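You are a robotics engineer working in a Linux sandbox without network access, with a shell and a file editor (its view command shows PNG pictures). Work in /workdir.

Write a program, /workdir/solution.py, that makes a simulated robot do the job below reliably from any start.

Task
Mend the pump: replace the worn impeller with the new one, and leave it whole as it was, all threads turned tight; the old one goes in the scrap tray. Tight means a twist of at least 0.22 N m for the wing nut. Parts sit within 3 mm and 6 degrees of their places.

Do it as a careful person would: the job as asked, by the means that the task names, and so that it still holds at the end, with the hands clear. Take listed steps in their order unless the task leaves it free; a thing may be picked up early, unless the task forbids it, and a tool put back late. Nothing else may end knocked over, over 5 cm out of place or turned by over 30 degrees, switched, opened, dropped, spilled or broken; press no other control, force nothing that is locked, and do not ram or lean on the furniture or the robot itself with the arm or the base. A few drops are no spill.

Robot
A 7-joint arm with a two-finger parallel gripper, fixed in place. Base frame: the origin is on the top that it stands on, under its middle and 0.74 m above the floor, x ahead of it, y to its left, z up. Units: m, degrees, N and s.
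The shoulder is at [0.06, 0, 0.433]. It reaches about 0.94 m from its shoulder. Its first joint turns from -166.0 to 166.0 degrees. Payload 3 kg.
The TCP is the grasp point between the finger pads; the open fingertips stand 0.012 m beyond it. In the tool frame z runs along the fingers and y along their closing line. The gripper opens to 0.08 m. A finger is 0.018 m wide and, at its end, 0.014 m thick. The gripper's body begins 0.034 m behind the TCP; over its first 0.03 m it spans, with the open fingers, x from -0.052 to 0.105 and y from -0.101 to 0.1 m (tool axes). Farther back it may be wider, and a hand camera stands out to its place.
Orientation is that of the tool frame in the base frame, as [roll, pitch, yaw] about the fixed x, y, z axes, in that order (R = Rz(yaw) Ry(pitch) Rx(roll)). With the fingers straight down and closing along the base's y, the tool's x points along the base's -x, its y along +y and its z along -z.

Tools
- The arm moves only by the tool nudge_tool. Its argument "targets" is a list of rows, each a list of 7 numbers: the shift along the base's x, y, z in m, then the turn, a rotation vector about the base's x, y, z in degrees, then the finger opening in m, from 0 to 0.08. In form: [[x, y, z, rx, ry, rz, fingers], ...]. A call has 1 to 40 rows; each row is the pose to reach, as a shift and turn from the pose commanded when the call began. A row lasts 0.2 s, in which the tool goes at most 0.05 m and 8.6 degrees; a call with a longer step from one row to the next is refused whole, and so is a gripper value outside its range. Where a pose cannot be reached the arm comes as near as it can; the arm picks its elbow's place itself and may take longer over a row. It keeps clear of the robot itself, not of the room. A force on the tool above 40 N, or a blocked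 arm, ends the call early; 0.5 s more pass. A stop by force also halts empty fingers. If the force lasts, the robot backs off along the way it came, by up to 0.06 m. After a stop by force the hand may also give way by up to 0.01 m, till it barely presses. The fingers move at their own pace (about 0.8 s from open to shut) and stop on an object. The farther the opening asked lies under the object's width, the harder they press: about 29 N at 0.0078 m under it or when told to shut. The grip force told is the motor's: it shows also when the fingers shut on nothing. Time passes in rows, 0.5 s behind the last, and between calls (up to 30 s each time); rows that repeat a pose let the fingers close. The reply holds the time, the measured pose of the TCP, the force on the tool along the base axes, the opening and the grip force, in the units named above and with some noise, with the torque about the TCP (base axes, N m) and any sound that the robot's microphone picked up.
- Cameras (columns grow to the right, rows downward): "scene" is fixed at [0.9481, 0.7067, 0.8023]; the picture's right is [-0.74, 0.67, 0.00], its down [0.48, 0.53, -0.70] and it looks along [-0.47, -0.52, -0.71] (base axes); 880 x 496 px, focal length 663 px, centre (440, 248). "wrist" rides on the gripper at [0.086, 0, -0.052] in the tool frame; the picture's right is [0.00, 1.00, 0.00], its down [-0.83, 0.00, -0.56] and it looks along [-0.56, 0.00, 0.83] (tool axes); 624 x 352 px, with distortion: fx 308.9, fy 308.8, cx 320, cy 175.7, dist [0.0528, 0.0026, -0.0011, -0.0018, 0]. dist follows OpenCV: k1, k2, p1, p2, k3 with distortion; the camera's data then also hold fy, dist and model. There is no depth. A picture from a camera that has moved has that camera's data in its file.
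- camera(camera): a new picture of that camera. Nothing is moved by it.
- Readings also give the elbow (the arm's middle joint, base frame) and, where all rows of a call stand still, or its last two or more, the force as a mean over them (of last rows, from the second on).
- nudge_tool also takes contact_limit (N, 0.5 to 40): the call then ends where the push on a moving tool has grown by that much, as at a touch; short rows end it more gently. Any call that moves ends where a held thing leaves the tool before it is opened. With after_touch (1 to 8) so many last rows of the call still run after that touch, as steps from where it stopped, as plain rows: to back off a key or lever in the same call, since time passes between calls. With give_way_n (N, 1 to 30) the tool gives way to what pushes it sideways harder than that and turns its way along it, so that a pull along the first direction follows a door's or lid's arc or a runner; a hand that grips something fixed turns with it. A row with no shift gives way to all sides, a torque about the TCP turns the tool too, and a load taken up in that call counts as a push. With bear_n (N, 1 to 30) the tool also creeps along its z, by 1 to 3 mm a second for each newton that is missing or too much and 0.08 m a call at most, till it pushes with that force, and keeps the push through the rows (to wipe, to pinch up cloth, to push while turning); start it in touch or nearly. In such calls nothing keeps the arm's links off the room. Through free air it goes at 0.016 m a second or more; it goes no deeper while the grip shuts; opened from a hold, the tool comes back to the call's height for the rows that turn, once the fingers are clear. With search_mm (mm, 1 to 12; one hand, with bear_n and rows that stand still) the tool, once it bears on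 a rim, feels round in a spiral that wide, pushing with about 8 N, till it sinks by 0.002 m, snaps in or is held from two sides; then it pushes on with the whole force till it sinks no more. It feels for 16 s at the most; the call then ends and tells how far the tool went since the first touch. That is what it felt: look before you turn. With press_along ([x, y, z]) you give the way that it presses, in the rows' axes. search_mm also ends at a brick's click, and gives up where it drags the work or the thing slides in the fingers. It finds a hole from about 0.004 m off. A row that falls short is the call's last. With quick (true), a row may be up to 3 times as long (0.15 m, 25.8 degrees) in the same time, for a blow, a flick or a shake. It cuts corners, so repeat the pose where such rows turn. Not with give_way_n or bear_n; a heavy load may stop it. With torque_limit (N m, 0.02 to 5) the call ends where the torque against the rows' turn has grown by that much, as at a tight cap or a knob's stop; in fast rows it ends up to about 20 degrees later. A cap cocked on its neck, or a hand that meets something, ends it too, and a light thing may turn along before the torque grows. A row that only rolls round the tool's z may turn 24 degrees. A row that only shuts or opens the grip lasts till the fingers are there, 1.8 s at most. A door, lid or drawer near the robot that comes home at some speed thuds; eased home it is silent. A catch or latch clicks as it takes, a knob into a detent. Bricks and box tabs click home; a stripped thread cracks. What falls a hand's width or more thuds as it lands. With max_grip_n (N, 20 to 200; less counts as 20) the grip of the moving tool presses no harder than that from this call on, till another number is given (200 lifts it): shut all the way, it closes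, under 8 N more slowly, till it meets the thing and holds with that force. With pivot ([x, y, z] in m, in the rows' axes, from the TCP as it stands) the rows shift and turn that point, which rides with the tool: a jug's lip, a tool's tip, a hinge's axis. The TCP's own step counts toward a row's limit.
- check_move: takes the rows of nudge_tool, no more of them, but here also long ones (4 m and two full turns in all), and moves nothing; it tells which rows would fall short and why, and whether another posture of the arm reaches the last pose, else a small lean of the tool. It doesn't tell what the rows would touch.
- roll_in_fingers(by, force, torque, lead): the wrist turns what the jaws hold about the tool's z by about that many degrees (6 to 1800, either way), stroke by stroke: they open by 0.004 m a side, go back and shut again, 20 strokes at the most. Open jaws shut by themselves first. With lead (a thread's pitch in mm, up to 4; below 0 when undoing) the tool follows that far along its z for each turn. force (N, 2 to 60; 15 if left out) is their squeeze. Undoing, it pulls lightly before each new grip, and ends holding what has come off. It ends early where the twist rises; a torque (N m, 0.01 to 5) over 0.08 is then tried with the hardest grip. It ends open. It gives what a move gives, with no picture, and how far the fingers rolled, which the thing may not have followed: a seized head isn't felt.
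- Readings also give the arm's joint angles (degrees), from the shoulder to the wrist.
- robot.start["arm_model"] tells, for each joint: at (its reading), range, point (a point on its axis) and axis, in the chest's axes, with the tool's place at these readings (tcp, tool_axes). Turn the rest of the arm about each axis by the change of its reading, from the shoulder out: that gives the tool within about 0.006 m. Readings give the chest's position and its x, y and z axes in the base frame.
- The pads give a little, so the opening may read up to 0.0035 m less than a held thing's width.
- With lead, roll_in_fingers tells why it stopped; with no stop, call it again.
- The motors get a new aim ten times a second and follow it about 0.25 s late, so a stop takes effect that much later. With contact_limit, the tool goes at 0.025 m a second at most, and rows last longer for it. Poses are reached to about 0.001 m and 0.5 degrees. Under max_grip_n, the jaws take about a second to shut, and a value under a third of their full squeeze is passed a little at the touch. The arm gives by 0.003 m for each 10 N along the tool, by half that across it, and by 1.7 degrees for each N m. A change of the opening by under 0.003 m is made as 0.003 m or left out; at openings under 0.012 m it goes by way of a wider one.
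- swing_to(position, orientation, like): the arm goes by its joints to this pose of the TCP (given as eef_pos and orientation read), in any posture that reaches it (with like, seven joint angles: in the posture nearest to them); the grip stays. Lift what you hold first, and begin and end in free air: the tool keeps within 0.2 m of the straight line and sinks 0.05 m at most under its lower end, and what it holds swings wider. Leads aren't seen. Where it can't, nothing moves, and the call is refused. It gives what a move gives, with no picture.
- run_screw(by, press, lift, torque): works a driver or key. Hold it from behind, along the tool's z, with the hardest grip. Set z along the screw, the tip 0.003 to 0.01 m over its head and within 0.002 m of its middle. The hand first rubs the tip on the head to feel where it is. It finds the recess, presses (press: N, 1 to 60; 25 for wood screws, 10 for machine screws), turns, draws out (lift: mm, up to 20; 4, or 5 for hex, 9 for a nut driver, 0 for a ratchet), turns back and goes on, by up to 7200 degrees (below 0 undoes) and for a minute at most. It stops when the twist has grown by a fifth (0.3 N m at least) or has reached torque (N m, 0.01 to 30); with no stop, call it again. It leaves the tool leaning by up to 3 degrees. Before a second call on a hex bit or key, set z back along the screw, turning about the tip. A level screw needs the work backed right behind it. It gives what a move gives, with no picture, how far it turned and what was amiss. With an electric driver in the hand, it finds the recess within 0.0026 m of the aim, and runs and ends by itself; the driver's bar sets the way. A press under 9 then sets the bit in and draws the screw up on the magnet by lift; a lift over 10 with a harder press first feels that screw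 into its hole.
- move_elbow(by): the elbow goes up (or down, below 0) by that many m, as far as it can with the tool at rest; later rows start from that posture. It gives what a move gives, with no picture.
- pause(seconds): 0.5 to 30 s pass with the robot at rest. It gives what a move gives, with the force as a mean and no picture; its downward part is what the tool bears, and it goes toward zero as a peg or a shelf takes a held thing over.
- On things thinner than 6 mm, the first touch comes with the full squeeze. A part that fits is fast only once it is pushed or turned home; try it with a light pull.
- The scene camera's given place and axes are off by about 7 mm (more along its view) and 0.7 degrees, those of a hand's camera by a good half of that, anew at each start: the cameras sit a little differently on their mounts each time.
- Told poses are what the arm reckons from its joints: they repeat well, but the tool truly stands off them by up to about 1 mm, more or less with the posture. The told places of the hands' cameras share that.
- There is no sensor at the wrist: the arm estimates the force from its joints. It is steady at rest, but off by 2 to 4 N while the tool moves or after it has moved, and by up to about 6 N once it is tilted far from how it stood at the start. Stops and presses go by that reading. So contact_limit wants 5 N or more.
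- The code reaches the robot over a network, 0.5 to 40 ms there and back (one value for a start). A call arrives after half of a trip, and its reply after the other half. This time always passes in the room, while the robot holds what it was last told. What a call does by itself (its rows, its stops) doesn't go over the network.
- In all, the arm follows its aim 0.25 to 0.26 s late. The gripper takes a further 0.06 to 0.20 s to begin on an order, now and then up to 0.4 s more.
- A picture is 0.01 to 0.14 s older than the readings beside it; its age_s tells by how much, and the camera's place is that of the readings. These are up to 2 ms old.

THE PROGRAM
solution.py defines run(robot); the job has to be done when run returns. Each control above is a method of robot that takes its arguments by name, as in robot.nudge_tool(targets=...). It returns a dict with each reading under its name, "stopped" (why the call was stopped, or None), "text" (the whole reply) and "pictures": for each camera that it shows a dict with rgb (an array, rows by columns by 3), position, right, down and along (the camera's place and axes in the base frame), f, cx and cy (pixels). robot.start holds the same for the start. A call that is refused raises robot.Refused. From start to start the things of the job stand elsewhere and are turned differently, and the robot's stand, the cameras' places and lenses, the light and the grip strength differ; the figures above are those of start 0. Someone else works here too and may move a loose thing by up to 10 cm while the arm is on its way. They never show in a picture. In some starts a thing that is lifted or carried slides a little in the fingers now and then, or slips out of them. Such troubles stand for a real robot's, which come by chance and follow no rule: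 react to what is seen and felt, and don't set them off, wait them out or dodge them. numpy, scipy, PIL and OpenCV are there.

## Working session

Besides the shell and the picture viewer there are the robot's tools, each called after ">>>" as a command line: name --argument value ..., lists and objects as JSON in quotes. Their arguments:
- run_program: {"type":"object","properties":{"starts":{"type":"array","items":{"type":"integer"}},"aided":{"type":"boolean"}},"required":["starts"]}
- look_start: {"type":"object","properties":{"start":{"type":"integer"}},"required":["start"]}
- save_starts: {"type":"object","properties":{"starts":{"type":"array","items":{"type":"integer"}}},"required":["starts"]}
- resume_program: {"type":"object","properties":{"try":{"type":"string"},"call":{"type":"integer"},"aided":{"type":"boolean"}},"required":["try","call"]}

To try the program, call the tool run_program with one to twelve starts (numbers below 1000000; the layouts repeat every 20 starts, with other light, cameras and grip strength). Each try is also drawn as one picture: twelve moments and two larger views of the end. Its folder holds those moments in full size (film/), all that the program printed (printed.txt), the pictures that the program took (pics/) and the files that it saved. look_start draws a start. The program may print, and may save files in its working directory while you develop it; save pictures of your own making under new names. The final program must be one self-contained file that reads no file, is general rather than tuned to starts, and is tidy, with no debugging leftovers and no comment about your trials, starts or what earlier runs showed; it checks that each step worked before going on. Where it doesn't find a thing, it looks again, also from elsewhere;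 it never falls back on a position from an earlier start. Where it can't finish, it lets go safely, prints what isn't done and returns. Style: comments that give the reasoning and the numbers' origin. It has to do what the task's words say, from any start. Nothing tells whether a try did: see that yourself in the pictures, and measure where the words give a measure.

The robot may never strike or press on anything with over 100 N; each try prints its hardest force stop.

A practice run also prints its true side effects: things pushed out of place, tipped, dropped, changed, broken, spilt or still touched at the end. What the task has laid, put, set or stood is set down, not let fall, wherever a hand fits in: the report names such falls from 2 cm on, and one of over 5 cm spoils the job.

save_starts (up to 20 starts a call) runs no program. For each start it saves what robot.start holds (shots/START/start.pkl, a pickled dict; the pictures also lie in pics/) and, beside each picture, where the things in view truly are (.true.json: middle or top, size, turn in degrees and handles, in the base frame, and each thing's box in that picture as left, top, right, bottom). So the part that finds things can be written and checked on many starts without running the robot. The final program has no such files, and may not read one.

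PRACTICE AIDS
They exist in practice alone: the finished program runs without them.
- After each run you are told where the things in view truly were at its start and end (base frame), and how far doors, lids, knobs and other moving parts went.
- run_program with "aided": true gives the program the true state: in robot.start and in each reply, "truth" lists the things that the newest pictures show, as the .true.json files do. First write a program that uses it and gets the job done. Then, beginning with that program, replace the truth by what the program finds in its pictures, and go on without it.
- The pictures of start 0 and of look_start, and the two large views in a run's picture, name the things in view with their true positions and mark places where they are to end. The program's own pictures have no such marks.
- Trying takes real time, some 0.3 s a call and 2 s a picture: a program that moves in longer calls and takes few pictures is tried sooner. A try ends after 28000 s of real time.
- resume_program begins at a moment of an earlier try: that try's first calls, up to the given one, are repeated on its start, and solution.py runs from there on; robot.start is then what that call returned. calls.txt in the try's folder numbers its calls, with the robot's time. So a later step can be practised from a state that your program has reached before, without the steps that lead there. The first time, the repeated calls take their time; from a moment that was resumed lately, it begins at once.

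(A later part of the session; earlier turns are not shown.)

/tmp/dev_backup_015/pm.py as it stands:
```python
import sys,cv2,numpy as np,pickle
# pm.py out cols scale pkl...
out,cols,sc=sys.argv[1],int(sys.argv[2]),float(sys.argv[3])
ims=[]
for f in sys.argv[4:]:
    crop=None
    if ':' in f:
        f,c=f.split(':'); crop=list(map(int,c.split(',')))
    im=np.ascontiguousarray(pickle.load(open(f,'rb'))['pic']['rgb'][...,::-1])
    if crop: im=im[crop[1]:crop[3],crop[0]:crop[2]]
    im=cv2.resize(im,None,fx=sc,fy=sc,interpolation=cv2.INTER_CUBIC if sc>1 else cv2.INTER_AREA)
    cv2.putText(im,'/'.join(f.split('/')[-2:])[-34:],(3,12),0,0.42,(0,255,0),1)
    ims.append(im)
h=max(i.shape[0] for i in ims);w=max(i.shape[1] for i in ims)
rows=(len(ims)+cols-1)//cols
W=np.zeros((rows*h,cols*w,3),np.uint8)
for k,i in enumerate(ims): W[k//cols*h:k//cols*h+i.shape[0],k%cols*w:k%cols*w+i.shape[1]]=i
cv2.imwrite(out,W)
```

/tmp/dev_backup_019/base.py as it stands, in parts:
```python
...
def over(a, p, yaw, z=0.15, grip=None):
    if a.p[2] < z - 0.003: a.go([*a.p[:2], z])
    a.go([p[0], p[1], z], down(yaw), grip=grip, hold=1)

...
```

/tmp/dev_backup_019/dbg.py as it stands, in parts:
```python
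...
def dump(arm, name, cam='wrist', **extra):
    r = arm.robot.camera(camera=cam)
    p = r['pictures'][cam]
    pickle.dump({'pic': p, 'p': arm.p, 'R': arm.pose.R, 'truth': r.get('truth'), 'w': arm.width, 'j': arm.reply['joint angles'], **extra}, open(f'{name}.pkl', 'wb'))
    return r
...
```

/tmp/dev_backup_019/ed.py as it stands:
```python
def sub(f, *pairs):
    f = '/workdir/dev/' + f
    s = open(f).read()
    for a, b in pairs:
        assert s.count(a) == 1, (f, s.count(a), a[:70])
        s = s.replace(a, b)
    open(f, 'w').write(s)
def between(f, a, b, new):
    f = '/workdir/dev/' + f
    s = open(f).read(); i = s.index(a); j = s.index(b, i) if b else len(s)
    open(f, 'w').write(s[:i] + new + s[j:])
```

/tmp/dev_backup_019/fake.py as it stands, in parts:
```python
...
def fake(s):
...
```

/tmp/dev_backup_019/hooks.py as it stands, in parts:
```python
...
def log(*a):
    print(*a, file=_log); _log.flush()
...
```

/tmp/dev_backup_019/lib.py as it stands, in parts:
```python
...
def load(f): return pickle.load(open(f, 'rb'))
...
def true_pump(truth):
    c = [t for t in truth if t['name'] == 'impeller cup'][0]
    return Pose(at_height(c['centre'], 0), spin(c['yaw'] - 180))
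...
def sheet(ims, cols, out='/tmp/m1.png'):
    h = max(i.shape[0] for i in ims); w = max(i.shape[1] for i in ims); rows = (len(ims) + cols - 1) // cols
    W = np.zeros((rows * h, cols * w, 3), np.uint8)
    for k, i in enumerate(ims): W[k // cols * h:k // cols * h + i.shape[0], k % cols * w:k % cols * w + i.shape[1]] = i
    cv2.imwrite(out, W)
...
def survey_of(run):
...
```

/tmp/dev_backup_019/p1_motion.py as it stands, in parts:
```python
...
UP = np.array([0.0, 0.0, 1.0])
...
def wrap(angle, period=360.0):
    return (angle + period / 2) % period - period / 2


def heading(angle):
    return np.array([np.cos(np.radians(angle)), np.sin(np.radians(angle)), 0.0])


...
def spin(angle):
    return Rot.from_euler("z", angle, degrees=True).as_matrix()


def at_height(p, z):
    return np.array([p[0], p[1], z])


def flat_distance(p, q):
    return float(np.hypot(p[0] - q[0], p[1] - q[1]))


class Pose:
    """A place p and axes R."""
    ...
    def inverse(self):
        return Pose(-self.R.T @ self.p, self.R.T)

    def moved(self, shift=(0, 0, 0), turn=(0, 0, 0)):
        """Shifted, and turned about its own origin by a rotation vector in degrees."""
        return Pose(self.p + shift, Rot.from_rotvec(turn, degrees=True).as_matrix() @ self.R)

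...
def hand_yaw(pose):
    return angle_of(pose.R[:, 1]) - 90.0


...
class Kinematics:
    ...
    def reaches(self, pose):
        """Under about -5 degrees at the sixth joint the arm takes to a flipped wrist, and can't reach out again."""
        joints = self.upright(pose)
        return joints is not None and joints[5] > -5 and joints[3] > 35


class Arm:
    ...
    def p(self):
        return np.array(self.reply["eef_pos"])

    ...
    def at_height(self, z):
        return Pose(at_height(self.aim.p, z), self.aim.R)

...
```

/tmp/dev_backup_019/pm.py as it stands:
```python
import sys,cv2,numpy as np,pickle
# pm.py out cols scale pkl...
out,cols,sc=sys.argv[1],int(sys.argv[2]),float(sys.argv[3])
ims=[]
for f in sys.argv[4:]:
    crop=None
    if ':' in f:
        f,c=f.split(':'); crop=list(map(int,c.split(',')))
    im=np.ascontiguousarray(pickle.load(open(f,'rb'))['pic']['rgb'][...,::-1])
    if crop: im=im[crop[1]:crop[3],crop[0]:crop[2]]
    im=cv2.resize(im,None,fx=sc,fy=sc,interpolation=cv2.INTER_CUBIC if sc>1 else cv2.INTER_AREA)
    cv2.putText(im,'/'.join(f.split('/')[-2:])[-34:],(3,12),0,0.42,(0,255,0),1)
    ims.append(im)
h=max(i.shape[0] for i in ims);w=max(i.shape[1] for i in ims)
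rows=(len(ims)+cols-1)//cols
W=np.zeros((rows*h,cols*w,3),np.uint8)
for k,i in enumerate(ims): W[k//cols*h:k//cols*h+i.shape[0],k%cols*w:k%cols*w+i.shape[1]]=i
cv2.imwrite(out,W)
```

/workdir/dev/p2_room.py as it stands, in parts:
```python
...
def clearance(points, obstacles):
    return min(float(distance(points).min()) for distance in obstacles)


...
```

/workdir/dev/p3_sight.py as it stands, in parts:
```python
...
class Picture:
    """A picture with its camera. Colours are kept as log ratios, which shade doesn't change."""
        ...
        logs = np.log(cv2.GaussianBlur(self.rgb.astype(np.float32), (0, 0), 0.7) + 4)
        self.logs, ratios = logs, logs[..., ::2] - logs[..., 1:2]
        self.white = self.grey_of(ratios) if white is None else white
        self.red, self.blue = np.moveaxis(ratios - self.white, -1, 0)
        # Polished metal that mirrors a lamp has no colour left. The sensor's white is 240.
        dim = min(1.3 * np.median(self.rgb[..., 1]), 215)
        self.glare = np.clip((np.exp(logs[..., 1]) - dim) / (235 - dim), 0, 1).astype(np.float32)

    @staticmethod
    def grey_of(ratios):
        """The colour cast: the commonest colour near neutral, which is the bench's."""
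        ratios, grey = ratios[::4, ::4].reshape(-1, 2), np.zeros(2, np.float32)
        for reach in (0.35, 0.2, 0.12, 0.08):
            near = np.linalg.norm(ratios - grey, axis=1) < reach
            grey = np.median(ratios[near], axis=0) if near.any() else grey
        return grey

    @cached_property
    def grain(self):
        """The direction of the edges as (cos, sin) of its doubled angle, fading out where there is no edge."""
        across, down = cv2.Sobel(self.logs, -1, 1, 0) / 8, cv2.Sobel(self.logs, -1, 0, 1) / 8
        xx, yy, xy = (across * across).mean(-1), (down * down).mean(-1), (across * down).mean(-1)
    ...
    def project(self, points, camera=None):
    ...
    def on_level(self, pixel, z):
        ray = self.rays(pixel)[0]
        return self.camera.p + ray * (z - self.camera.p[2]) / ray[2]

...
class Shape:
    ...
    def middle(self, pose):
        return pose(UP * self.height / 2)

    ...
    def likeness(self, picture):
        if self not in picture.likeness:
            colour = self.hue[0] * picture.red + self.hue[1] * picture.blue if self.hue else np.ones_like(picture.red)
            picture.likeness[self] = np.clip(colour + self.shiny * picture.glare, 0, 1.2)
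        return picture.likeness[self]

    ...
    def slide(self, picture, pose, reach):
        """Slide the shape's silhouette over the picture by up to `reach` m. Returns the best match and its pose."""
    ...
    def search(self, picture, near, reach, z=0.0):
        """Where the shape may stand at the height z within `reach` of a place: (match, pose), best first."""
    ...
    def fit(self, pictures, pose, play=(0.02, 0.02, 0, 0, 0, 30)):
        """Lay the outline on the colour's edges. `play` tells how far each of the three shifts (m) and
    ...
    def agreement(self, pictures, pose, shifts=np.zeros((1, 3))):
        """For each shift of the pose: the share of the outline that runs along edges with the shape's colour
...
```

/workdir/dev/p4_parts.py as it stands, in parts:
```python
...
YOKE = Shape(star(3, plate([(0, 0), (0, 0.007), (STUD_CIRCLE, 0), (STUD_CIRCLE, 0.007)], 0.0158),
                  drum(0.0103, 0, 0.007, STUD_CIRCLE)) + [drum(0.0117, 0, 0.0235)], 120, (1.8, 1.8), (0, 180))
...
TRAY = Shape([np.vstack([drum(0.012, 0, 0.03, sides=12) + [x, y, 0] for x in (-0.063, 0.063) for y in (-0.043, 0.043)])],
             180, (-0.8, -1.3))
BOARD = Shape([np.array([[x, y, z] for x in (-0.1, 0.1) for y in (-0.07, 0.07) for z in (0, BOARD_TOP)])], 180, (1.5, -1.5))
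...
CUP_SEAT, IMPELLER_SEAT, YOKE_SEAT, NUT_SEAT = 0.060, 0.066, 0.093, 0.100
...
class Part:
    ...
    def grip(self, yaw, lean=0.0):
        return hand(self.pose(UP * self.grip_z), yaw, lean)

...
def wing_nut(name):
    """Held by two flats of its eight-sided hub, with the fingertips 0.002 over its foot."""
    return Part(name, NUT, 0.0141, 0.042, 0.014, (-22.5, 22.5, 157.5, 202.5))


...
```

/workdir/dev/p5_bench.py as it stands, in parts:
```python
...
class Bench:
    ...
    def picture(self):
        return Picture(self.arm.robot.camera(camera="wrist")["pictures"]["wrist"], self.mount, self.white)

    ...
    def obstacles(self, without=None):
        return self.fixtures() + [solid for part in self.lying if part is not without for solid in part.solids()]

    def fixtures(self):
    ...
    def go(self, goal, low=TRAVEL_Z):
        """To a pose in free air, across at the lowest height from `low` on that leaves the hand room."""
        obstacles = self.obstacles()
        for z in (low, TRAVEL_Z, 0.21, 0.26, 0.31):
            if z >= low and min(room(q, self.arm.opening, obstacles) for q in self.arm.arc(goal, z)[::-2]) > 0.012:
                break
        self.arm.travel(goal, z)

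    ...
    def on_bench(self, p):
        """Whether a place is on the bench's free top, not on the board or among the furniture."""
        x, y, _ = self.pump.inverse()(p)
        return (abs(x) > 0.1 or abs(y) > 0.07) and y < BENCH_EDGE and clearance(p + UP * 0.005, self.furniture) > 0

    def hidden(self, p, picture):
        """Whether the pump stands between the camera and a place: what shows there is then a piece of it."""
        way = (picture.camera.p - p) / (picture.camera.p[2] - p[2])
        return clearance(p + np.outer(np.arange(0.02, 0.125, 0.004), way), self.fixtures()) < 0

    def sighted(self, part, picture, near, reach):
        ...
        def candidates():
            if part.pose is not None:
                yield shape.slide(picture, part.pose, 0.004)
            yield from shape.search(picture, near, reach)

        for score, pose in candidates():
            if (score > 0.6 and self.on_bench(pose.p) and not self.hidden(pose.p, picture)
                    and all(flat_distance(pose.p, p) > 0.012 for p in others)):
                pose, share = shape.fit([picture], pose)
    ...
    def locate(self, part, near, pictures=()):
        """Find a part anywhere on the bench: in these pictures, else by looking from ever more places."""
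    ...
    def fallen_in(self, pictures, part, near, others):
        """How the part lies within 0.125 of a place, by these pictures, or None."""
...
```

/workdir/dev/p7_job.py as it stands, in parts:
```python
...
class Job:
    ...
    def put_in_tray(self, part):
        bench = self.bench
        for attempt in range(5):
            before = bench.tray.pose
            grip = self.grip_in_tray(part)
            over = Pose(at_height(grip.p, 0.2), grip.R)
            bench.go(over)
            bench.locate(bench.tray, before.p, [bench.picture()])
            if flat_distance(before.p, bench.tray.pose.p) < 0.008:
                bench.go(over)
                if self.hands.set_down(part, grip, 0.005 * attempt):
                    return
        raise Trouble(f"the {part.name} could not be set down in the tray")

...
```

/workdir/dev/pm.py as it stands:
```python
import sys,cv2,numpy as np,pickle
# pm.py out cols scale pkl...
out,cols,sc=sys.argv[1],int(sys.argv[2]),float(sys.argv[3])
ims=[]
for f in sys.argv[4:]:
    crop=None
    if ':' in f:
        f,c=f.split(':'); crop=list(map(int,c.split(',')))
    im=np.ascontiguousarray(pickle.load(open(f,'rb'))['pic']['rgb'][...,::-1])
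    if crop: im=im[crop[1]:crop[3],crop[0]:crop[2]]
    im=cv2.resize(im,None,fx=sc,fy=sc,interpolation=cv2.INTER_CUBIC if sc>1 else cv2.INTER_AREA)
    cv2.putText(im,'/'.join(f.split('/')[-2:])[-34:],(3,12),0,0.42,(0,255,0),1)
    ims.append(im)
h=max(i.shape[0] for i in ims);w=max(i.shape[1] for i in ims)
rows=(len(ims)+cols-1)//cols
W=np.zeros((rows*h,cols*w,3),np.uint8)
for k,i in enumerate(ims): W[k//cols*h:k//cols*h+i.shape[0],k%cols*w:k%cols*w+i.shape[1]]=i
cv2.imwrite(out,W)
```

```bash
cd /workdir; ls runs | tr '\n' ' '; echo; for f in $(grep -l "SLIPPED" runs/*/log.txt runs/*/*/log.txt 2>/dev/null); do grep -B400 "SLIPPED" $f | grep -E "close_on|SLIPPED|INJECTED" | grep -B1 SLIPPED | grep close_on | sed -e "s#^#$f #" | cut -c1-90; done | head -60
```

```text
002_start1 003_start1 004_start1 005_start1 006_start1 007_start1 008_start1 009_start1 010_start0 010_start11 010_start12 010_start15 010_start18 010_start19 010_start5 010_start6 011_start0 011_start1 011_start10 011_start11 011_start2 011_start3 011_start4 011_start5 011_start6 011_start7 011_start8 011_start9 012_start0 012_start1 012_start15 013_start0 013_start1 014_start0 014_start1 014_start12 014_start15 014_start17 014_start19 014_start2 014_start3 014_start4 014_start5 014_start6 014_start7 015_start20 015_start22 015_start23 015_start25 015_start26 015_start28 015_start29 015_start30 015_start31 015_start32 015_start35 015_start38 016_start0 016_start1 016_start10 016_start11 016_start2 016_start3 016_start4 016_start5 016_start6 016_start7 016_start8 016_start9 017_start0 018_start0 019_start10 019_start13 019_start14 019_start16 019_start17 019_start20 019_start23 019_start26 019_start31 019_start32 019_start35 019_start7 020_start14 020_start3 021_start0 022_start16 023_start0 023_start1 023_start11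 023_start12 023_start2 023_start3 023_start4 023_start5 023_start6 023_start7 023_start8 023_start9 
runs/014_start0/log.txt    >> close_on ('first wing nut', True, '[528.6, 197.7, 105.9] y-4
runs/014_start5/log.txt    >> close_on ('first wing nut', True, '[528.2, 97.9, 105.8] y-55
runs/015_start23/log.txt    >> close_on ('second wing nut', True, '[381.6, 147.2, 105.9] y
runs/015_start25/log.txt    >> close_on ('first wing nut', True, '[528.5, 97.8, 105.8] y-5
runs/016_start0/log.txt    >> close_on ('yoke', True, '[480.1, 169.8, 93.0] y30.1', [-0.6,
runs/016_start1/log.txt    >> close_on ('second wing nut', True, '[431.7, 97.9, 106.0] y-5
runs/016_start10/log.txt    >> close_on ('second wing nut', True, '[432.6, 198.0, 106.0] y
runs/016_start5/log.txt    >> close_on ('second wing nut', True, '[431.3, 97.8, 106.0] y-5
runs/016_start5/log.txt    >> close_on ('third wing nut', True, '[479.8, 13.8, 106.0] y-63
runs/016_start8/log.txt    >> close_on ('second wing nut', True, '[431.5, 197.7, 106.0] y-
runs/016_start8/log.txt    >> close_on ('third wing nut', True, '[480.3, 113.9, 106.0] y-5
runs/019_start13/log.txt    >> close_on ('new impeller', True, '[348.2, 200.9, -0.0] y44.6
runs/019_start13/log.txt    >> close_on ('first wing nut', True, '[680.2, 159.4, -0.0] y12
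runs/019_start17/log.txt    >> close_on ('cup', True, '[360.4, 318.1, 60.0] y45.0', [0.4, 
runs/019_start23/log.txt    >> close_on ('cup', True, '[430.0, 119.1, 60.0] y-0.1', [0.2, 
runs/019_start23/log.txt    >> close_on ('yoke', True, '[620.9, -1.6, -0.0] y14.8', [-0.0,
runs/019_start32/log.txt    >> close_on ('second wing nut', True, '[374.0, -235.5, 105.7] 
runs/019_start32/log.txt    >> close_on ('second wing nut', False, '[582.7, -311.2, 11.0] 
runs/019_start32/log.txt    >> close_on ('yoke', True, '[442.5, -477.2, 0.0] y-21.0', [-0.
runs/019_start32/log.txt    >> close_on ('second wing nut', True, '[643.4, -416.2, 0.0] y4
runs/023_start0/log.txt    >> close_on ('third wing nut', True, '[611.9, 298.0, 8.5] y-168
runs/023_start3/log.txt    >> close_on ('yoke', True, '[578.0, -35.5, -0.0] y62.3', [0.3, 
runs/023_start6/log.txt    >> close_on ('second wing nut', True, '[236.0, 374.7, 105.9] y-
```

```bash
cd /workdir; cat /tmp/t3.py; cat dev/lib.py dev/fake.py dev/lg.py | head -120; ls /tmp/*.pkl
```

```text
exec(open('/workdir/dev/fake.py').read())
import time,sys
A=load('/tmp/drops.pkl'); cal=load('/tmp/cal016.pkl')
def one(d):
    s=int(d['run'].split('start')[1]); j=fake(s); b=j.bench; P=b.pump=d['P']
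    part={'nut':j.nuts[0],'yoke':j.yoke,'cup':j.cup,'impeller':j.worn}[d['name'].split()[-1]]; S=part.shape
    part.seat=P@Pose(UP*{'nut':NUT_SEAT,'yoke':YOKE_SEAT,'cup':CUP_SEAT,'impeller':IMPELLER_SEAT}[d['name'].split()[-1]])
    mp,mR,w,qp,qR=cal[d['run']]; pics=[Picture(x['pic'],Pose(mp,mR),w) for x in d['ds']]
    t=time.time(); near=np.array(d['true']['centre']) if d['true'] else d['place']; near=at_height(near+[0.013,0.02,0],0)
    others=[b.tray,j.new]
    if S is NUT:
        for o in [np.array(x['centre']) for e in d['ds'] for x in tr(e,'wing nut') if d['true'] and np.linalg.norm(np.array(x['centre'])-d['true']['centre'])>0.004]:
            q=wing_nut('x'); q.pose=Pose(o-UP*0.009); others.append(q)
    pose=b.fallen_in(pics,part,near,others) if len(pics)>1 else None
    out='%s %s %s n%d true %s %.0fs'%(d['run'][9:],d['tag'],d['name'].split()[-1],len(pics),d['true'] and (np.round(P.inverse()(d['true']['centre'])*1000).astype(int).tolist(),d['true']['tilt']),time.time()-t)
    if pose: out+=' | %.2f %s t%.0f'%(S.agreement(pics,pose)[0],np.round(S.middle(pose)*1000-(np.array(d['true']['centre'])*1000 if d['true'] else 0)).astype(int),pose.tilt)
    else: out+=' | NONE'
    return out
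if __name__=='__main__':
    from multiprocessing import Pool
    cv2.setNumThreads(1)
    D=sorted([d for d in A if sys.argv[1] in d['name'] and (d['tag']=='path' or 'imp' in d['name'])],key=lambda d:d['name'].split()[-1])
    with Pool(2) as p:
        for o in p.imap(one,D): print(o,flush=True)
import glob, os, pickle, json
for _f in sorted(glob.glob('/workdir/dev/p[1-9]_*.py')): exec(compile(open(_f).read(), _f, 'exec'))
def load(f): return pickle.load(open(f, 'rb'))
def tr(d, name): return [t for t in d['truth'] if t['name'] == name]
def true_pump(truth):
    c = [t for t in truth if t['name'] == 'impeller cup'][0]
    return Pose(at_height(c['centre'], 0), spin(c['yaw'] - 180))
def draw(pic, items, sc=3, crop=None):
    im = cv2.resize(np.ascontiguousarray(pic.rgb[..., ::-1]), None, fx=sc, fy=sc, interpolation=cv2.INTER_CUBIC)
    allp = []
    for shape, pose in items:
        pts, _ = shape.outline(pic, pose); uv = (pic.project(pose(pts)) + 0.5) * sc - 0.5; allp.append(uv)
        for u in uv: cv2.circle(im, tuple(np.round(u).astype(int)), 1, (0, 255, 0), -1)
        for u in (shape.edges(pic, pose, 2)[2] + 0.5) * sc - 0.5: cv2.circle(im, tuple(np.round(u).astype(int)), 1, (255, 0, 255), -1)
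    if crop:
        c = np.vstack(allp); c = (c.min(0) + c.max(0)) / 2 if len(c) else np.array(im.shape[1::-1]) / 2
        im = cv2.getRectSubPix(im, (crop, crop), tuple(map(float, np.round(c))))
    return im
def sheet(ims, cols, out='/tmp/m1.png'):
    h = max(i.shape[0] for i in ims); w = max(i.shape[1] for i in ims); rows = (len(ims) + cols - 1) // cols
    W = np.zeros((rows * h, cols * w, 3), np.uint8)
    for k, i in enumerate(ims): W[k // cols * h:k // cols * h + i.shape[0], k % cols * w:k % cols * w + i.shape[1]] = i
    cv2.imwrite(out, W)
def cal010(s):
    d=load(f'/workdir/runs/010_start{s}/over0.pkl'); P=true_pump(d['truth']); pic=Picture(d['pic'])
    pics=[pic]+[Picture(load(f'/workdir/runs/010_start{s}/cal{k}.pkl')['pic'],white=pic.white) for k in range(4)]
    q0,_=YOKE.fit(pics[:1],Pose(at_height(P.p,0.093),spin(P.yaw+30)))
    m,q,qual=calibrate(pics,YOKE,q0)
    return m,pic.white,P,q,pics
def survey_of(run):
    fs=sorted(glob.glob(f'/workdir/runs/{run}/c*.pkl')); ds=[load(f) for f in fs[:14]]
    k=[i for i,d in enumerate(ds) if 'survey' in d['where'] and 'find_pump' not in d['where']][:9]
    P=true_pump(ds[k[0]]['truth']); w=Picture(ds[0]['pic']).white
    pics=[Picture(ds[i]['pic'],white=w) for i in k]
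    q0,_=YOKE.fit(pics[:4],Pose(at_height(P.p,0.093),spin(P.yaw+30)))
    m,q,share=calibrate(pics,YOKE,q0)
    return m,w,P,q,pics,[ds[i] for i in k],share
exec(open('/workdir/dev/lib.py').read())
LEAF,_p,_R=load('/workdir/dev/leaf.pkl')
class FakeRobot:
    def __init__(s,st): s.start=st
def fake(s):
    st=load(f'/workdir/shots/{s}/start.pkl')
    t=json.load(open(glob.glob(f'/workdir/shots/{s}/pics/*scene.true.json')[0])); t=t if isinstance(t,list) else t.get('things',t)
    P=true_pump(t); n=[x for x in t if x['name']=='new impeller'][0]
    j=Job(FakeRobot(st)); b=j.bench; b.pump=P; b.tray.pose=P@Pose([0.33,-0.02,0])
    j.new.pose=Pose(at_height(n['centre'],0),spin(n['yaw'])); b.lying=[b.tray,j.new]
    if s in LEAF:
        face=Pose(at_height(LEAF[s][0],0),spin(LEAF[s][1]))@Pose(_p,_R); b.furniture.append(box(face,(-0.245,0.245),(-0.25,0.003),(-0.2,0.3))); j.face=face
    else: j.face=None
    return j
import sys,re
# lg.py run from to : compact view of a log
run,a,b=sys.argv[1],int(sys.argv[2]),int(sys.argv[3]); pat=sys.argv[4] if len(sys.argv)>4 else None
n=0
for l in open(f'/workdir/runs/{run}/log.txt'):
    m=re.match(r'(\d+) ',l)
    if m: n=int(m.group(1))
    if not a<=n<=b: continue
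    l=l.rstrip()
    l=re.sub(r'stops so far: \d+, the hardest at \d+ N','',l); l=re.sub(r'; the commanded pose.*?(got|one)','',l)
    l=l.replace('the force on the tool changed by as much as was asked','TOUCH').replace('stopped in row ','@').replace('<g<','<').replace("{'contact_limit': 7}",'').replace('np.float64','').replace('the torque grew by the amount asked','TORQUE').replace('wrist picture<','')
    if pat and not re.search(pat,l): continue
    print(l[:int(sys.argv[5]) if len(sys.argv)>5 else 210])
/tmp/cal016.pkl
/tmp/drops.pkl
```

```bash
cd /workdir; for r in runs/019_* runs/023_*; do echo -n "$r: "; grep -E "PIC.*put_in_tray" $r/log.txt | awk '{printf "%s:%s ", $1, $4}' | sed 's/picture<//g' | cut -c1-200; echo; done
```

```text
runs/019_start10: 388:put_in_tray<scrap 

runs/019_start13: 387:put_in_tray<scrap 391:look_from_above<locate<put_in_tray 400:put_in_tray<scrap 

runs/019_start14: 387:put_in_tray<scrap 

runs/019_start16: 403:put_in_tray<scrap 

runs/019_start17: 406:put_in_tray<scrap 410:look_from_above<locate<put_in_tray 

runs/019_start20: 400:put_in_tray<scrap 

runs/019_start23: 447:put_in_tray<scrap 450:put_in_tray<scrap 

runs/019_start26: 392:put_in_tray<scrap 

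runs/019_start31: 399:put_in_tray<scrap 

runs/019_start32: 554:put_in_tray<scrap 557:put_in_tray<scrap 

runs/019_start35: 399:put_in_tray<scrap 

runs/019_start7: 397:put_in_tray<scrap 401:look_from_above<locate<put_in_tray 

runs/023_start0: 686:put_in_tray<scrap 

runs/023_start1: 431:put_in_tray<scrap 

runs/023_start11: 447:put_in_tray<scrap 

runs/023_start12: 406:put_in_tray<scrap 

runs/023_start2: 
runs/023_start3: 451:put_in_tray<scrap 

runs/023_start4: 429:put_in_tray<scrap 

runs/023_start5: 
runs/023_start6: 463:put_in_tray<scrap 

runs/023_start7: 490:put_in_tray<scrap 494:look_from_above<locate<put_in_tray 

runs/023_start8: 426:put_in_tray<scrap 

runs/023_start9: 405:put_in_tray<scrap 
```

```bash
cd /workdir; python dev/pm.py /tmp/m1.png 3 0.8 runs/019_start13/c0387.pkl runs/019_start17/c0406.pkl runs/019_start7/c0397.pkl runs/023_start7/c0490.pkl runs/023_start9/c0405.pkl runs/019_start10/c0388.pkl; ls -la /tmp/m1.png; grep -E "PIC.*put_in_tray" runs/023_start9/log.txt | head
```

```text
-rw-r--r-- 1 agent agent 1136140 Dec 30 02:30 /tmp/m1.png
405 PIC wrist picture<put_in_tray<scrap worn impelle(469, 656, 190) y-122.0 t0
```

View /tmp/m1.png

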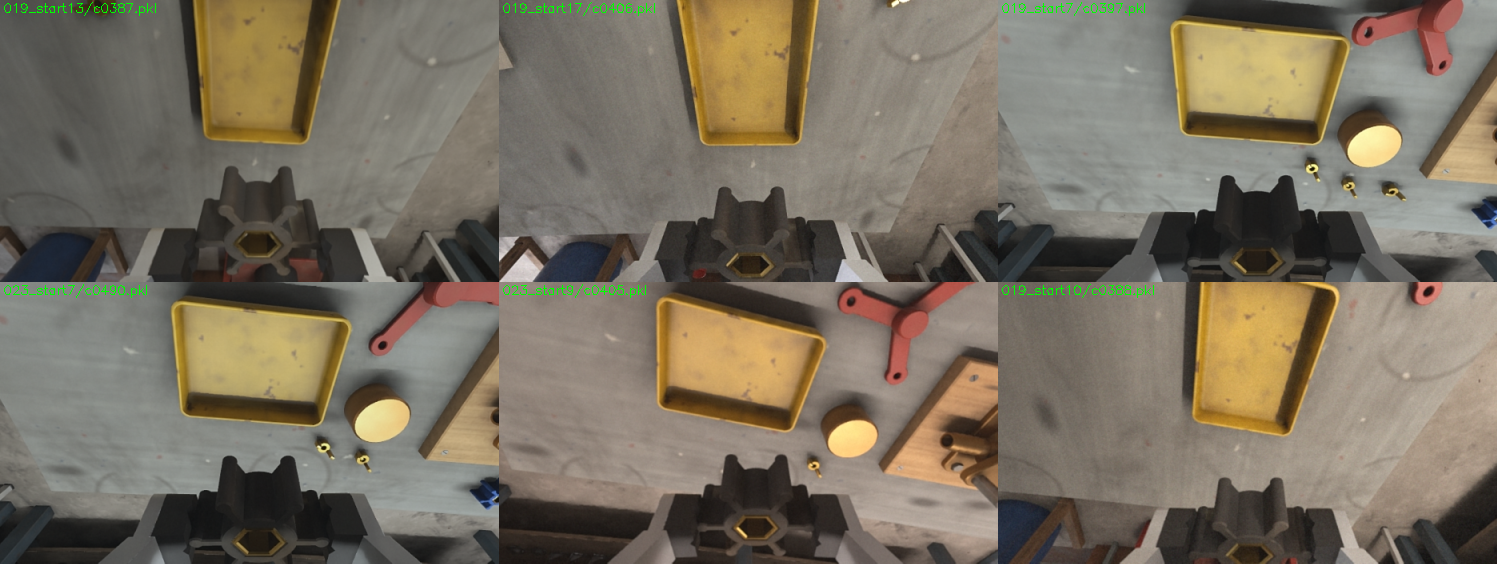

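```bash
cd /workdir; cat > /tmp/t5.py <<'E'
exec(open('/workdir/dev/lib.py').read())
import re
for r in sorted(glob.glob('runs/019_*')+glob.glob('runs/023_*')):
    L=[l for l in open(r+'/log.txt') if re.match(r'\d+ PIC wrist picture<put_in_tray',l)]
    if not L: continue
    w=Picture(load(sorted(glob.glob(r+'/c*.pkl'))[0])['pic']).white
    d=load(r+'/c%04d.pkl'%int(L[0].split()[0])); pic=Picture(d['pic'],white=w)
    t=[t for t in d['truth'] if 'tray' in t['name']]
    if not t: print(r,'no tray'); continue
    P=Pose(at_height(t[0]['centre'],0),spin(t[0]['yaw']))
    s,q=TRAY.slide(pic,P,0.004); f,sh=TRAY.fit([pic],q)
    lk=TRAY.likeness(pic); uv=pic.project(P([[0,0,0.004]]))[0].astype(int)
    print(r[5:], '%.2f share %.2f'%(s,sh), np.round((f.p-P.p)*1000,1), 'floor %.2f'%lk[max(uv[1],3)-3:max(uv[1],3)+3,uv[0]-10:uv[0]+10].mean(), 'agree %.2f'%TRAY.agreement([pic,pic],f)[0])
E
python /tmp/t5.py
```

```text
019_start10 0.77 share 0.89 [ 3.8 -1.7  0. ] floor 0.56 agree 0.77
019_start13 0.73 share 0.75 [-3.3  0.2  0. ] floor 0.62 agree 0.90
019_start14 0.65 share 0.39 [-8.6  0.2  0. ] floor 0.58 agree 0.44
019_start16 0.78 share 0.53 [-2.8 -7.3  0. ] floor 0.68 agree 0.54
019_start17 0.76 share 0.80 [ 0.7 -3.7  0. ] floor 0.64 agree 0.86
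019_start20 0.78 share 0.59 [-4.7  5.2  0. ] floor 0.57 agree 0.55
019_start23 0.84 share 0.69 [-3.2  0.1  0. ] floor 0.63 agree 0.81
019_start26 0.84 share 0.66 [ 2.5 -1.1  0. ] floor 0.60 agree 0.79
019_start31 0.74 share 0.30 [10.2 -1.7  0. ] floor 0.59 agree 0.25
019_start32 0.87 share 0.94 [ 3.6 -2.6  0. ] floor 0.64 agree 0.88
019_start35 0.83 share 0.67 [-2.4 -1.8  0. ] floor 0.62 agree 0.72
019_start7 0.69 share 0.56 [ 2.3 -3.5  0. ] floor 0.42 agree 0.65
023_start0 0.73 share 0.30 [ 2.9 -3.5  0. ] floor 0.61 agree 0.37
023_start1 0.73 share 0.35 [10.8 -1.9  0. ] floor 0.61 agree 0.41
023_start11 0.77 share 0.57 [0.7 1.6 0. ] floor 0.56 agree 0.57
023_start12 0.77 share 0.96 [ 0.7 -3.9  0. ] floor 0.59 agree 0.85
023_start3 0.75 share 0.59 [-6.9  3.4  0. ] floor 0.59 agree 0.62
023_start4 0.80 share 0.87 [-4.9  2.2  0. ] floor 0.61 agree 0.86
023_start6 0.74 share 0.67 [-6.4  2.   0. ] floor 0.44 agree 0.75
023_start7 0.68 share 0.62 [ 2.6 -3.9  0. ] floor 0.43 agree 0.62
023_start8 0.79 share 0.96 [ 3.3 -1.1  0. ] floor 0.57 agree 0.89
023_start9 0.74 share 0.41 [1.6 4.8 0. ] floor 0.41 agree 0.37
```

```bash
cd /workdir; rm -rf /tmp/dev_backup_023; cp -r dev /tmp/dev_backup_023; cat > /tmp/t6.py <<'E'
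exec(open('/workdir/dev/lib.py').read())
import re
# colours of the tray and of what may be mistaken for it
for r in sorted(glob.glob('runs/019_*')+glob.glob('runs/023_*'))[::2]:
    L=[l for l in open(r+'/log.txt') if re.match(r'\d+ PIC wrist picture<put_in_tray',l)]
    if not L: continue
    d0=load(sorted(glob.glob(r+'/c*.pkl'))[0]); p0=Picture(d0['pic']); w=p0.white
    d=load(r+'/c%04d.pkl'%int(L[0].split()[0])); pic=Picture(d['pic'],white=w)
    t=[t for t in d['truth'] if 'tray' in t['name']]
    P=Pose(at_height(t[0]['centre'],0),spin(t[0]['yaw']))
    def col(pic,p):
        uv=pic.project(p).astype(int); s=np.s_[max(uv[1],3)-2:max(uv[1],3)+2,uv[0]-2:uv[0]+2]; return '(%.2f %.2f)'%(pic.red[s].mean(),pic.blue[s].mean())
    Q=true_pump(d0['truth'])
    print(r[5:],'floor',col(pic,P([0,0,0.004])),'rim',col(pic,P([0,0.053,0.03])),col(pic,P([0,-0.053,0.03])),'board',col(p0,Q([0.08,0.05,0.018])),col(p0,Q([-0.08,-0.04,0.018])))
E
python /tmp/t6.py
```

```text
019_start10 floor (0.14 -0.49) rim (0.15 -0.70) (0.24 -0.87) board (0.14 -0.24) (0.16 -0.26)
019_start14 floor (0.15 -0.55) rim (-0.01 -0.00) (0.26 -0.87) board (0.16 -0.24) (0.17 -0.26)
019_start17 floor (0.15 -0.58) rim (0.23 -1.05) (0.07 -0.23) board (0.14 -0.23) (0.17 -0.26)
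019_start23 floor (0.15 -0.58) rim (0.14 -0.50) (0.24 -0.89) board (0.16 -0.24) (0.19 -0.26)
019_start31 floor (0.16 -0.54) rim (0.19 -0.79) (0.02 -0.03) board (0.15 -0.26) (0.19 -0.25)
019_start35 floor (0.12 -0.55) rim (0.23 -1.14) (-0.01 -0.01) board (0.13 -0.23) (0.16 -0.27)
023_start0 floor (0.15 -0.55) rim (0.17 -0.70) (0.04 -0.13) board (0.16 -0.25) (0.18 -0.25)
023_start11 floor (0.14 -0.49) rim (0.13 -0.35) (0.21 -0.78) board (0.15 -0.24) (0.16 -0.26)
023_start4 floor (0.16 -0.57) rim (0.06 -0.17) (0.24 -0.90) board (0.16 -0.35) (0.19 -0.27)
023_start6 floor (0.13 -0.42) rim (0.20 -0.81) (0.27 -1.07) board (0.16 -0.25) (0.19 -0.26)
023_start8 floor (0.16 -0.50) rim (0.18 -0.71) (0.28 -1.05) board (0.18 -0.25) (0.17 -0.26)
```

```bash
cd /workdir; sed -i 's/^import re$/import re\nTRAY.hue=(-2.0,-2.3)/' /tmp/t5.py; python /tmp/t5.py | cut -c1-70
```

```text
019_start10 0.83 share 0.94 [ 5.7 -0.7  0. ] floor 0.92 agree 0.86
019_start13 0.79 share 0.69 [-1.4  1.8  0. ] floor 1.01 agree 0.89
019_start14 0.70 share 0.63 [-6.4  2.6  0. ] floor 0.95 agree 0.79
019_start16 0.83 share 0.67 [-6.5 -7.2  0. ] floor 1.09 agree 0.66
019_start17 0.82 share 0.95 [ 1.7 -2.6  0. ] floor 1.03 agree 0.88
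019_start20 0.84 share 0.61 [-3.3  2.6  0. ] floor 0.91 agree 0.57
019_start23 0.91 share 0.94 [-1.6 -0.   0. ] floor 1.03 agree 0.83
019_start26 0.91 share 0.91 [3.8 0.2 0. ] floor 0.97 agree 0.84
019_start31 0.80 share 0.55 [-3.5 -3.1  0. ] floor 0.95 agree 0.53
019_start32 0.93 share 0.71 [ 3.  -2.7  0. ] floor 1.04 agree 0.87
019_start35 0.92 share 0.86 [-2.5  0.1  0. ] floor 1.01 agree 0.82
019_start7 0.77 share 0.56 [ 5.  -2.4  0. ] floor 0.68 agree 0.79
023_start0 0.78 share 0.68 [-2.8 -2.3  0. ] floor 0.98 agree 0.70
023_start1 0.78 share 0.82 [-3.5 -0.4  0. ] floor 0.98 agree 0.84
023_start11 0.83 share 0.57 [2.3 1.4 0. ] floor 0.91 agree 0.61
023_start12 0.83 share 0.96 [ 2.4 -4.3  0. ] floor 0.96 agree 0.90
023_start3 0.81 share 0.62 [-5.3  1.2  0. ] floor 0.94 agree 0.62
023_start4 0.86 share 0.95 [-3.3  2.4  0. ] floor 0.99 agree 0.87
023_start6 0.83 share 0.78 [-5.3  1.7  0. ] floor 0.71 agree 0.86
023_start7 0.76 share 0.53 [ 5.5 -2.9  0. ] floor 0.68 agree 0.78
023_start8 0.86 share 0.87 [ 5.  -0.9  0. ] floor 0.91 agree 0.92
023_start9 0.82 share 0.46 [-1.7  0.2  0. ] floor 0.65 agree 0.42
```

```bash
cd /workdir; python - <<'E'
exec(open('/workdir/dev/ed.py').read())
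sub('p4_parts.py', ("             180, (-0.8, -1.3))", "             180, (-2.0, -2.3))"))
sub('p5_bench.py',
('''    def hidden(self, p, picture):
        """Whether the pump stands between the camera and a place: what shows there is then a piece of it."""
        way = (picture.camera.p - p) / (picture.camera.p[2] - p[2])
        return clearance(p + np.outer(np.arange(0.02, 0.125, 0.004), way), self.fixtures()) < 0
''','''    @staticmethod
    def hidden(p, picture, things):
        """Whether one of these things stands between the camera and a place: what shows there is then a piece of it."""
        way = (picture.camera.p - p) / (picture.camera.p[2] - p[2])
        return clearance(p + np.outer(np.arange(0.008, 0.125, 0.003), way), things) < 0
'''),
('''                yield shape.slide(picture, part.pose, 0.004)
            yield from shape.search(picture, near, reach)

        for score, pose in candidates():
            if (score > 0.6 and self.on_bench(pose.p) and not self.hidden(pose.p, picture)
''','''                yield *shape.slide(picture, part.pose, 0.004), self.fixtures()
            for hit in shape.search(picture, near, reach):
                yield *hit, self.obstacles(without=part)

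        for score, pose, things in candidates():
            if (score > 0.6 and self.on_bench(pose.p) and not self.hidden(pose.p, picture, things)
'''))
sub('p7_job.py',
('''            over = Pose(at_height(grip.p, 0.2), grip.R)
            bench.go(over)
            bench.locate(bench.tray, before.p, [bench.picture()])
            if flat_distance(before.p, bench.tray.pose.p) < 0.008:
                bench.go(over)
''','''            over = Pose(at_height(grip.p, 0.19), grip.R)
            short = over.moved(-0.035 * heading(hand_yaw(grip)))   # from there the camera sees the whole tray
            bench.go(short if self.arm.kinematics.reaches(short) else over)
            bench.locate(bench.tray, before.p, [bench.picture()])
            if flat_distance(before.p, bench.tray.pose.p) < 0.008:
                bench.go(over)
'''))
E
python --version
cat > /tmp/t7.py <<'E'
exec(open('/workdir/dev/lib.py').read())
import re
# all pictures taken in searches that show the worn impeller lying outside the pump's seat
out=[]
for r in sorted(glob.glob('runs/016_*')+glob.glob('runs/02[0-3]_*')):
    for f in sorted(glob.glob(r+'/c*.pkl')):
        d=load(f)
        if 'views' not in d['where'] or not d['truth']: continue
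        t=[t for t in d['truth'] if t['name'].startswith('worn')]
        if t and not(0.07<t[0]['centre'][2]<0.082 and t[0]['tilt']<3):
            out.append((r[5:],os.path.basename(f),tuple(np.round(np.array(t[0]['centre'])*1000).astype(int)),t[0]['tilt']))
from itertools import groupby
for k,g in groupby(out,key=lambda o:(o[0],o[2],o[3])):
    g=list(g); print(k[0],[int(v) for v in k[1]],k[2],len(g),' '.join(x[1][1:5] for x in g[:9]))
E
python /tmp/t7.py
```

```text
Python 3.13.15
016_start1 [611, -21, 36] 87 3 0462 0465 0469
016_start11 [479, 170, 91] 8 2 0465 0469
016_start11 [829, 124, 14] 0 2 0483 0487
016_start2 [637, -134, 10] 0 2 0447 0455
016_start4 [483, 118, 91] 19 2 0440 0444
016_start6 [470, 483, 15] 167 3 0441 0445 0449
023_start1 [815, 48, 14] 0 13 0475 0478 0540 0561 0579 0597 0600 0603 0627
023_start11 [814, 147, 14] 0 6 0617 0620 0623 0642 0645 0648
023_start12 [610, -541, 14] 0 11 0837 0840 0846 0849 0852 0871 0874 0896 0899
023_start2 [622, 151, 21] 90 28 0428 0431 0434 0440 0443 0446 0449 0459 0462
023_start3 [764, 103, 14] 0 10 0535 0538 0541 0585 0588 0591 0609 0612 0760
023_start4 [810, 99, 14] 0 21 0552 0563 0572 0575 0578 0590 0593 0609 0612
023_start7 [550, 600, 14] 0 2 0845 0848
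023_start8 [814, 150, 14] 0 8 0507 0510 0513 0598 0601 0755 0758 0761
023_start9 [494, 873, 10] 180 22 0412 0415 0433 0498 0501 0521 0527 0530 0585
```

```bash
cd /workdir; cat > /tmp/t8.py <<'E'
exec(open('/workdir/dev/lib.py').read())
ims=[]
for r,ns in (('023_start2','0428 0431 0434 0440 0443 0446'),('016_start1','0462 0465 0469'),('016_start6','0441 0445 0449'),('016_start2','0447 0455'),('023_start9','0412 0415'),('016_start4','0440 0444')):
    for n in ns.split():
        d=load(f'runs/{r}/c{n}.pkl'); pic=Picture(d['pic']); t=[t for t in d['truth'] if t['name'].startswith('worn')][0]
        uv=pic.project(np.array(t['centre']))
        im=cv2.getRectSubPix(np.ascontiguousarray(pic.rgb[...,::-1]),(120,120),tuple(map(float,uv))); im=cv2.resize(im,None,fx=2,fy=2,interpolation=cv2.INTER_CUBIC)
        cv2.putText(im,r[1:3]+'_'+r[9:]+' '+n,(2,12),0,0.4,(0,255,0)); ims.append(im)
sheet(ims,6)
E
python /tmp/t8.py && echo ok
```

```text
ok
```

View /tmp/m1.png

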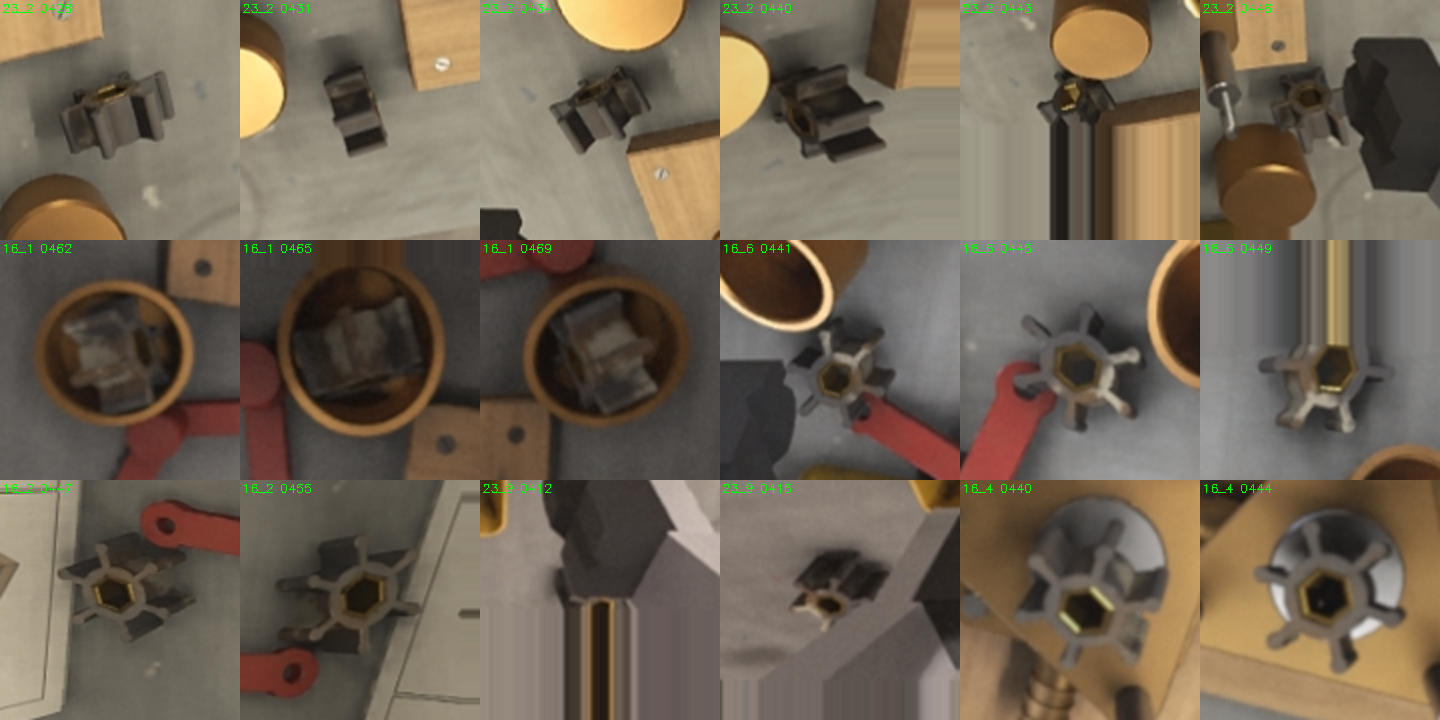

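```bash
cd /workdir; cat > dev/mkdrops.py <<'E'
# groups of search pictures with the truth -> /tmp/groups.pkl
exec(open('/workdir/dev/lib.py').read())
import re,sys
NAMES={'nut':'wing nut','yoke':'yoke','cup':'impeller cup','worn':'worn impeller','new':'new impeller'}
def kind(n): return 'nut' if 'nut' in n else 'worn' if 'worn' in n else 'new' if 'new' in n else 'cup' if 'cup' in n else 'yoke' if 'yoke' in n else 'tray' if 'tray' in n else None
def one(r):
    run=r[5:]; out=[]
    if 'views' not in open(r+'/log.txt').read(): return out
    try: m,w,P,q,_,_,_=survey_of(run)
    except Exception as e: print(run,'no survey',e); return out
    P=Pose(at_height(q.p,0),spin(P.yaw+wrap(q.yaw-30-P.yaw,120)))
    name=None; cur=[]; seen=[]; before=[]; clamped=True; episode=0
    def flush():
        nonlocal cur
        if len(cur)>1:
            T={}
            for d in cur:
                for t in d['truth'] or []:
                    if kind(t['name']): T[(kind(t['name']),tuple(np.round(np.array(t['centre'])*200)))]=t
            T=[(k[0],t) for k,t in T.items()]
            mine=[t for k,t in T if k==name and (k!='nut' or all(np.linalg.norm(np.array(t['centre'])-p)>0.003 for p in before))]
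            out.append(dict(run=run,n=cur[0]['n'],kind=name,place=cur[0]['place'],pics=[d['pic'] for d in cur],cal=(m.p,m.R,w),P=(P.p,P.R),true=mine[0] if mine else None,others=[(k,t) for k,t in T if not(mine and t is mine[0])],episode=episode))
        cur=[]
    for l in open(r+'/log.txt'):
        x=re.match(r"   >> close_on \('([a-z ]+)'",l)
        if x: flush(); name=kind(x.group(1)); before=list(seen); episode+=1
        x=re.match(r'(\d+) PIC wrist (\S+)',l)
        if x:
            d=load(r+'/c%04d.pkl'%int(x.group(1))); d['n']=int(x.group(1))
            seen+=[np.array(t['centre']) for t in d['truth'] or [] if t['name']=='wing nut' and 'views' not in x.group(2)]
            if 'views' in x.group(2):
                pic=Picture(d['pic']); d['place']=at_height(pic.on_level(pic.lens[:2,2],0.03),0)
                if cur and (flat_distance(cur[0]['place'],d['place'])>0.02 or len(cur)==3): flush()
                cur.append(d)
            else: flush()
    flush(); return out
if __name__=='__main__':
    from multiprocessing import Pool
    cv2.setNumThreads(1)
    old=load('/tmp/groups.pkl') if os.path.exists('/tmp/groups.pkl') else []
    runs=sorted(r for pat in sys.argv[1:] for r in glob.glob('runs/'+pat))
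    with Pool(2) as p: G=[g for o in p.map(one,runs) for g in o]
    G=[g for g in old if 'runs/'+g['run'] not in runs]+G
    pickle.dump(G,open('/tmp/groups.pkl','wb'))
    from collections import Counter
    print(len(G),Counter((g['kind'],g['true'] is not None and flat_distance(g['true']['centre'],g['place'])<0.125) for g in G))
E
time python dev/mkdrops.py '016_*' '019_*' '02[0-3]_*'; python - <<'E'
import pickle
G=pickle.load(open('/tmp/groups.pkl','rb'))
print([g['true'] for g in G if g['true']][0]); print({t['name'] for g in G for k,t in g['others']})
E
```

```text
230 Counter({('nut', True): 81, ('worn', False): 41, ('yoke', True): 34, ('nut', False): 14, ('cup', True): 14, ('yoke', False): 13, ('cup', False): 11, ('new', False): 9, ('worn', True): 8, ('new', True): 5})
{'name': 'wing nut', 'centre': [0.574, 0.204, 0.025], 'size': [0.034, 0.016, 0.018], 'yaw': 38.0, 'tilt': 122, 'foot_top_z': [0.013, 0.036]}
{'clamp yoke', 'worn impeller', 'wing nut', 'new impeller', 'impeller cup', 'scrap tray'}
real	0m20.645s
user	0m36.338s
sys	0m2.806s
```

```bash
cd /workdir; cat > dev/evdrops.py <<'E'
exec(open('/workdir/dev/fake.py').read())
import time,sys
if os.path.exists('/workdir/dev/x_t.py') and os.environ.get('X'): exec(open('/workdir/dev/x_t.py').read())
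G=load('/tmp/groups.pkl')
SEAT={'nut':NUT_SEAT,'yoke':YOKE_SEAT,'cup':CUP_SEAT,'worn':IMPELLER_SEAT,'new':IMPELLER_SEAT}
def setup(g):
    s=int(g['run'].split('start')[1])%20; j=fake(s); b=j.bench; P=b.pump=Pose(*g['P'])
    def part_of(k): return wing_nut('x') if k=='nut' else b.tray if k=='tray' else getattr(j,k)
    part=part_of(g['kind']); part.seat=P@Pose(UP*SEAT[g['kind']])
    pics=[Picture(x,Pose(*g['cal'][:2]),g['cal'][2]) for x in g['pics']]
    others=[]
    for k,t in g['others']:
        q=part_of(k)
        if q is part: continue
        h={'nut':0.009,'yoke':0.01175,'cup':0.016,'worn':0.01,'new':0.01,'tray':0.015}[k]
        q.pose=Pose(np.array(t['centre'])-UP*h,spin(t['yaw']))
        if k=='yoke':
            c=[(YOKE.agreement(pics,Pose(q.pose.p+0.014*heading(t['yaw']+a),spin(t['yaw']+a+e)))[0],a,e) for a in (0,90,180,270) for e in (0,60)]
            _,a,e=max(c); q.pose=Pose(q.pose.p+0.014*heading(t['yaw']+a),spin(t['yaw']+a+e))
        others.append(q)
    if b.tray not in others: others.append(b.tray)
    b.clamped=any(k=='yoke' and t['centre'][2]>0.09 for k,t in g['others'])
    return j,b,P,part,pics,others
def one(g):
    j,b,P,part,pics,others=setup(g); S=part.shape; T=g['true']
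    t=time.time(); pose=b.fallen_in(pics,part,g['place'],others)
    inside=T is not None and flat_distance(T['centre'],g['place'])<0.125
    out='%s %d %s n%d %s %.0fs'%(g['run'][1:].replace('start',''),g['n'],g['kind'],len(pics),T and '%s t%d%s'%(np.round(P.inverse()(T['centre'])*1000).astype(int).tolist(),T['tilt'],'' if inside else ' far'),time.time()-t)
    if pose:
        e=S.middle(pose)-T['centre'] if T else P.inverse()(S.middle(pose)); tl=(lambda a:min(a,180-a)) if g['kind'] in('worn','new','cup') else (lambda a:a)
        good=T is not None and np.linalg.norm(e)<(0.022 if g['kind']=='yoke' else 0.006) and abs(tl(pose.tilt)-tl(T['tilt']))<20
        out+=' | %.2f %s t%.0f'%(S.agreement(pics,pose)[0],np.round(e*1000).astype(int).tolist(),pose.tilt); v='ok' if good else 'WRONG'
    else: v='MISS' if inside else 'none'
    return v,out
if __name__=='__main__':
    from multiprocessing import Pool
    from collections import Counter
    cv2.setNumThreads(1)
    D=[g for g in G if g['kind'] in sys.argv[1].split(',')]; C=Counter()
    with Pool(2) as p:
        for v,o in p.imap(one,D):
            C[v]+=1
            if v in sys.argv[2].split(','): print(v,o,flush=True)
    print(dict(C))
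E
time python dev/evdrops.py worn,yoke,new,cup WRONG,MISS
```

```text
WRONG 16_1 428 cup n3 [133, -96, 24] t162 far 29s | 0.63 [4, -3, -5] t6
MISS 16_1 462 worn n3 [131, -91, 36] t87 12s
WRONG 16_10 351 yoke n3 [96, 44, 41] t27 14s | 0.61 [0, 7, -24] t159
WRONG 16_10 371 cup n3 None 41s | 0.74 [94, -123, 16] t0
WRONG 16_10 402 worn n2 None 10s | 0.59 [0, 0, 76] t0
WRONG 16_2 416 cup n3 [48, 22, 92] t46 31s | 0.54 [1, 1, 1] t12
WRONG 16_3 401 cup n3 None 16s | 0.67 [234, 17, 16] t0
WRONG 16_3 432 worn n2 None 10s | 0.62 [0, 0, 85] t3
MISS 16_6 393 cup n2 [0, 0, 76] t0 24s
WRONG 16_7 341 yoke n3 [90, -96, 25] t16 19s | 0.73 [-12, 13, -11] t165
WRONG 16_7 378 cup n3 [266, -60, 16] t180 far 25s | 0.42 [-208, -126, 76] t84
WRONG 16_7 408 worn n3 None 14s | 0.61 [221, 5, 11] t4
WRONG 16_9 391 cup n2 None 10s | 0.56 [-192, 135, 16] t0
WRONG 16_9 418 worn n2 None 10s | 0.61 [1, -1, 91] t8
MISS 23_1 558 new n3 [-20, 10, 83] t45 23s
WRONG 23_11 494 new n3 None 10s | 0.51 [141, -56, 10] t0
WRONG 23_11 584 cup n3 None 12s | 0.64 [204, 145, 16] t0
MISS 23_2 428 worn n3 [142, 81, 21] t90 11s
WRONG 23_2 456 worn n3 [142, 81, 21] t90 far 9s | 0.76 [178, -194, -6] t57
WRONG 23_2 474 worn n3 [142, 81, 21] t90 far 8s | 0.58 [207, -172, -4] t66
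Still running in the background as job /tmp/bash_jobs.1000/43893400b0bf (pid 7906).
```

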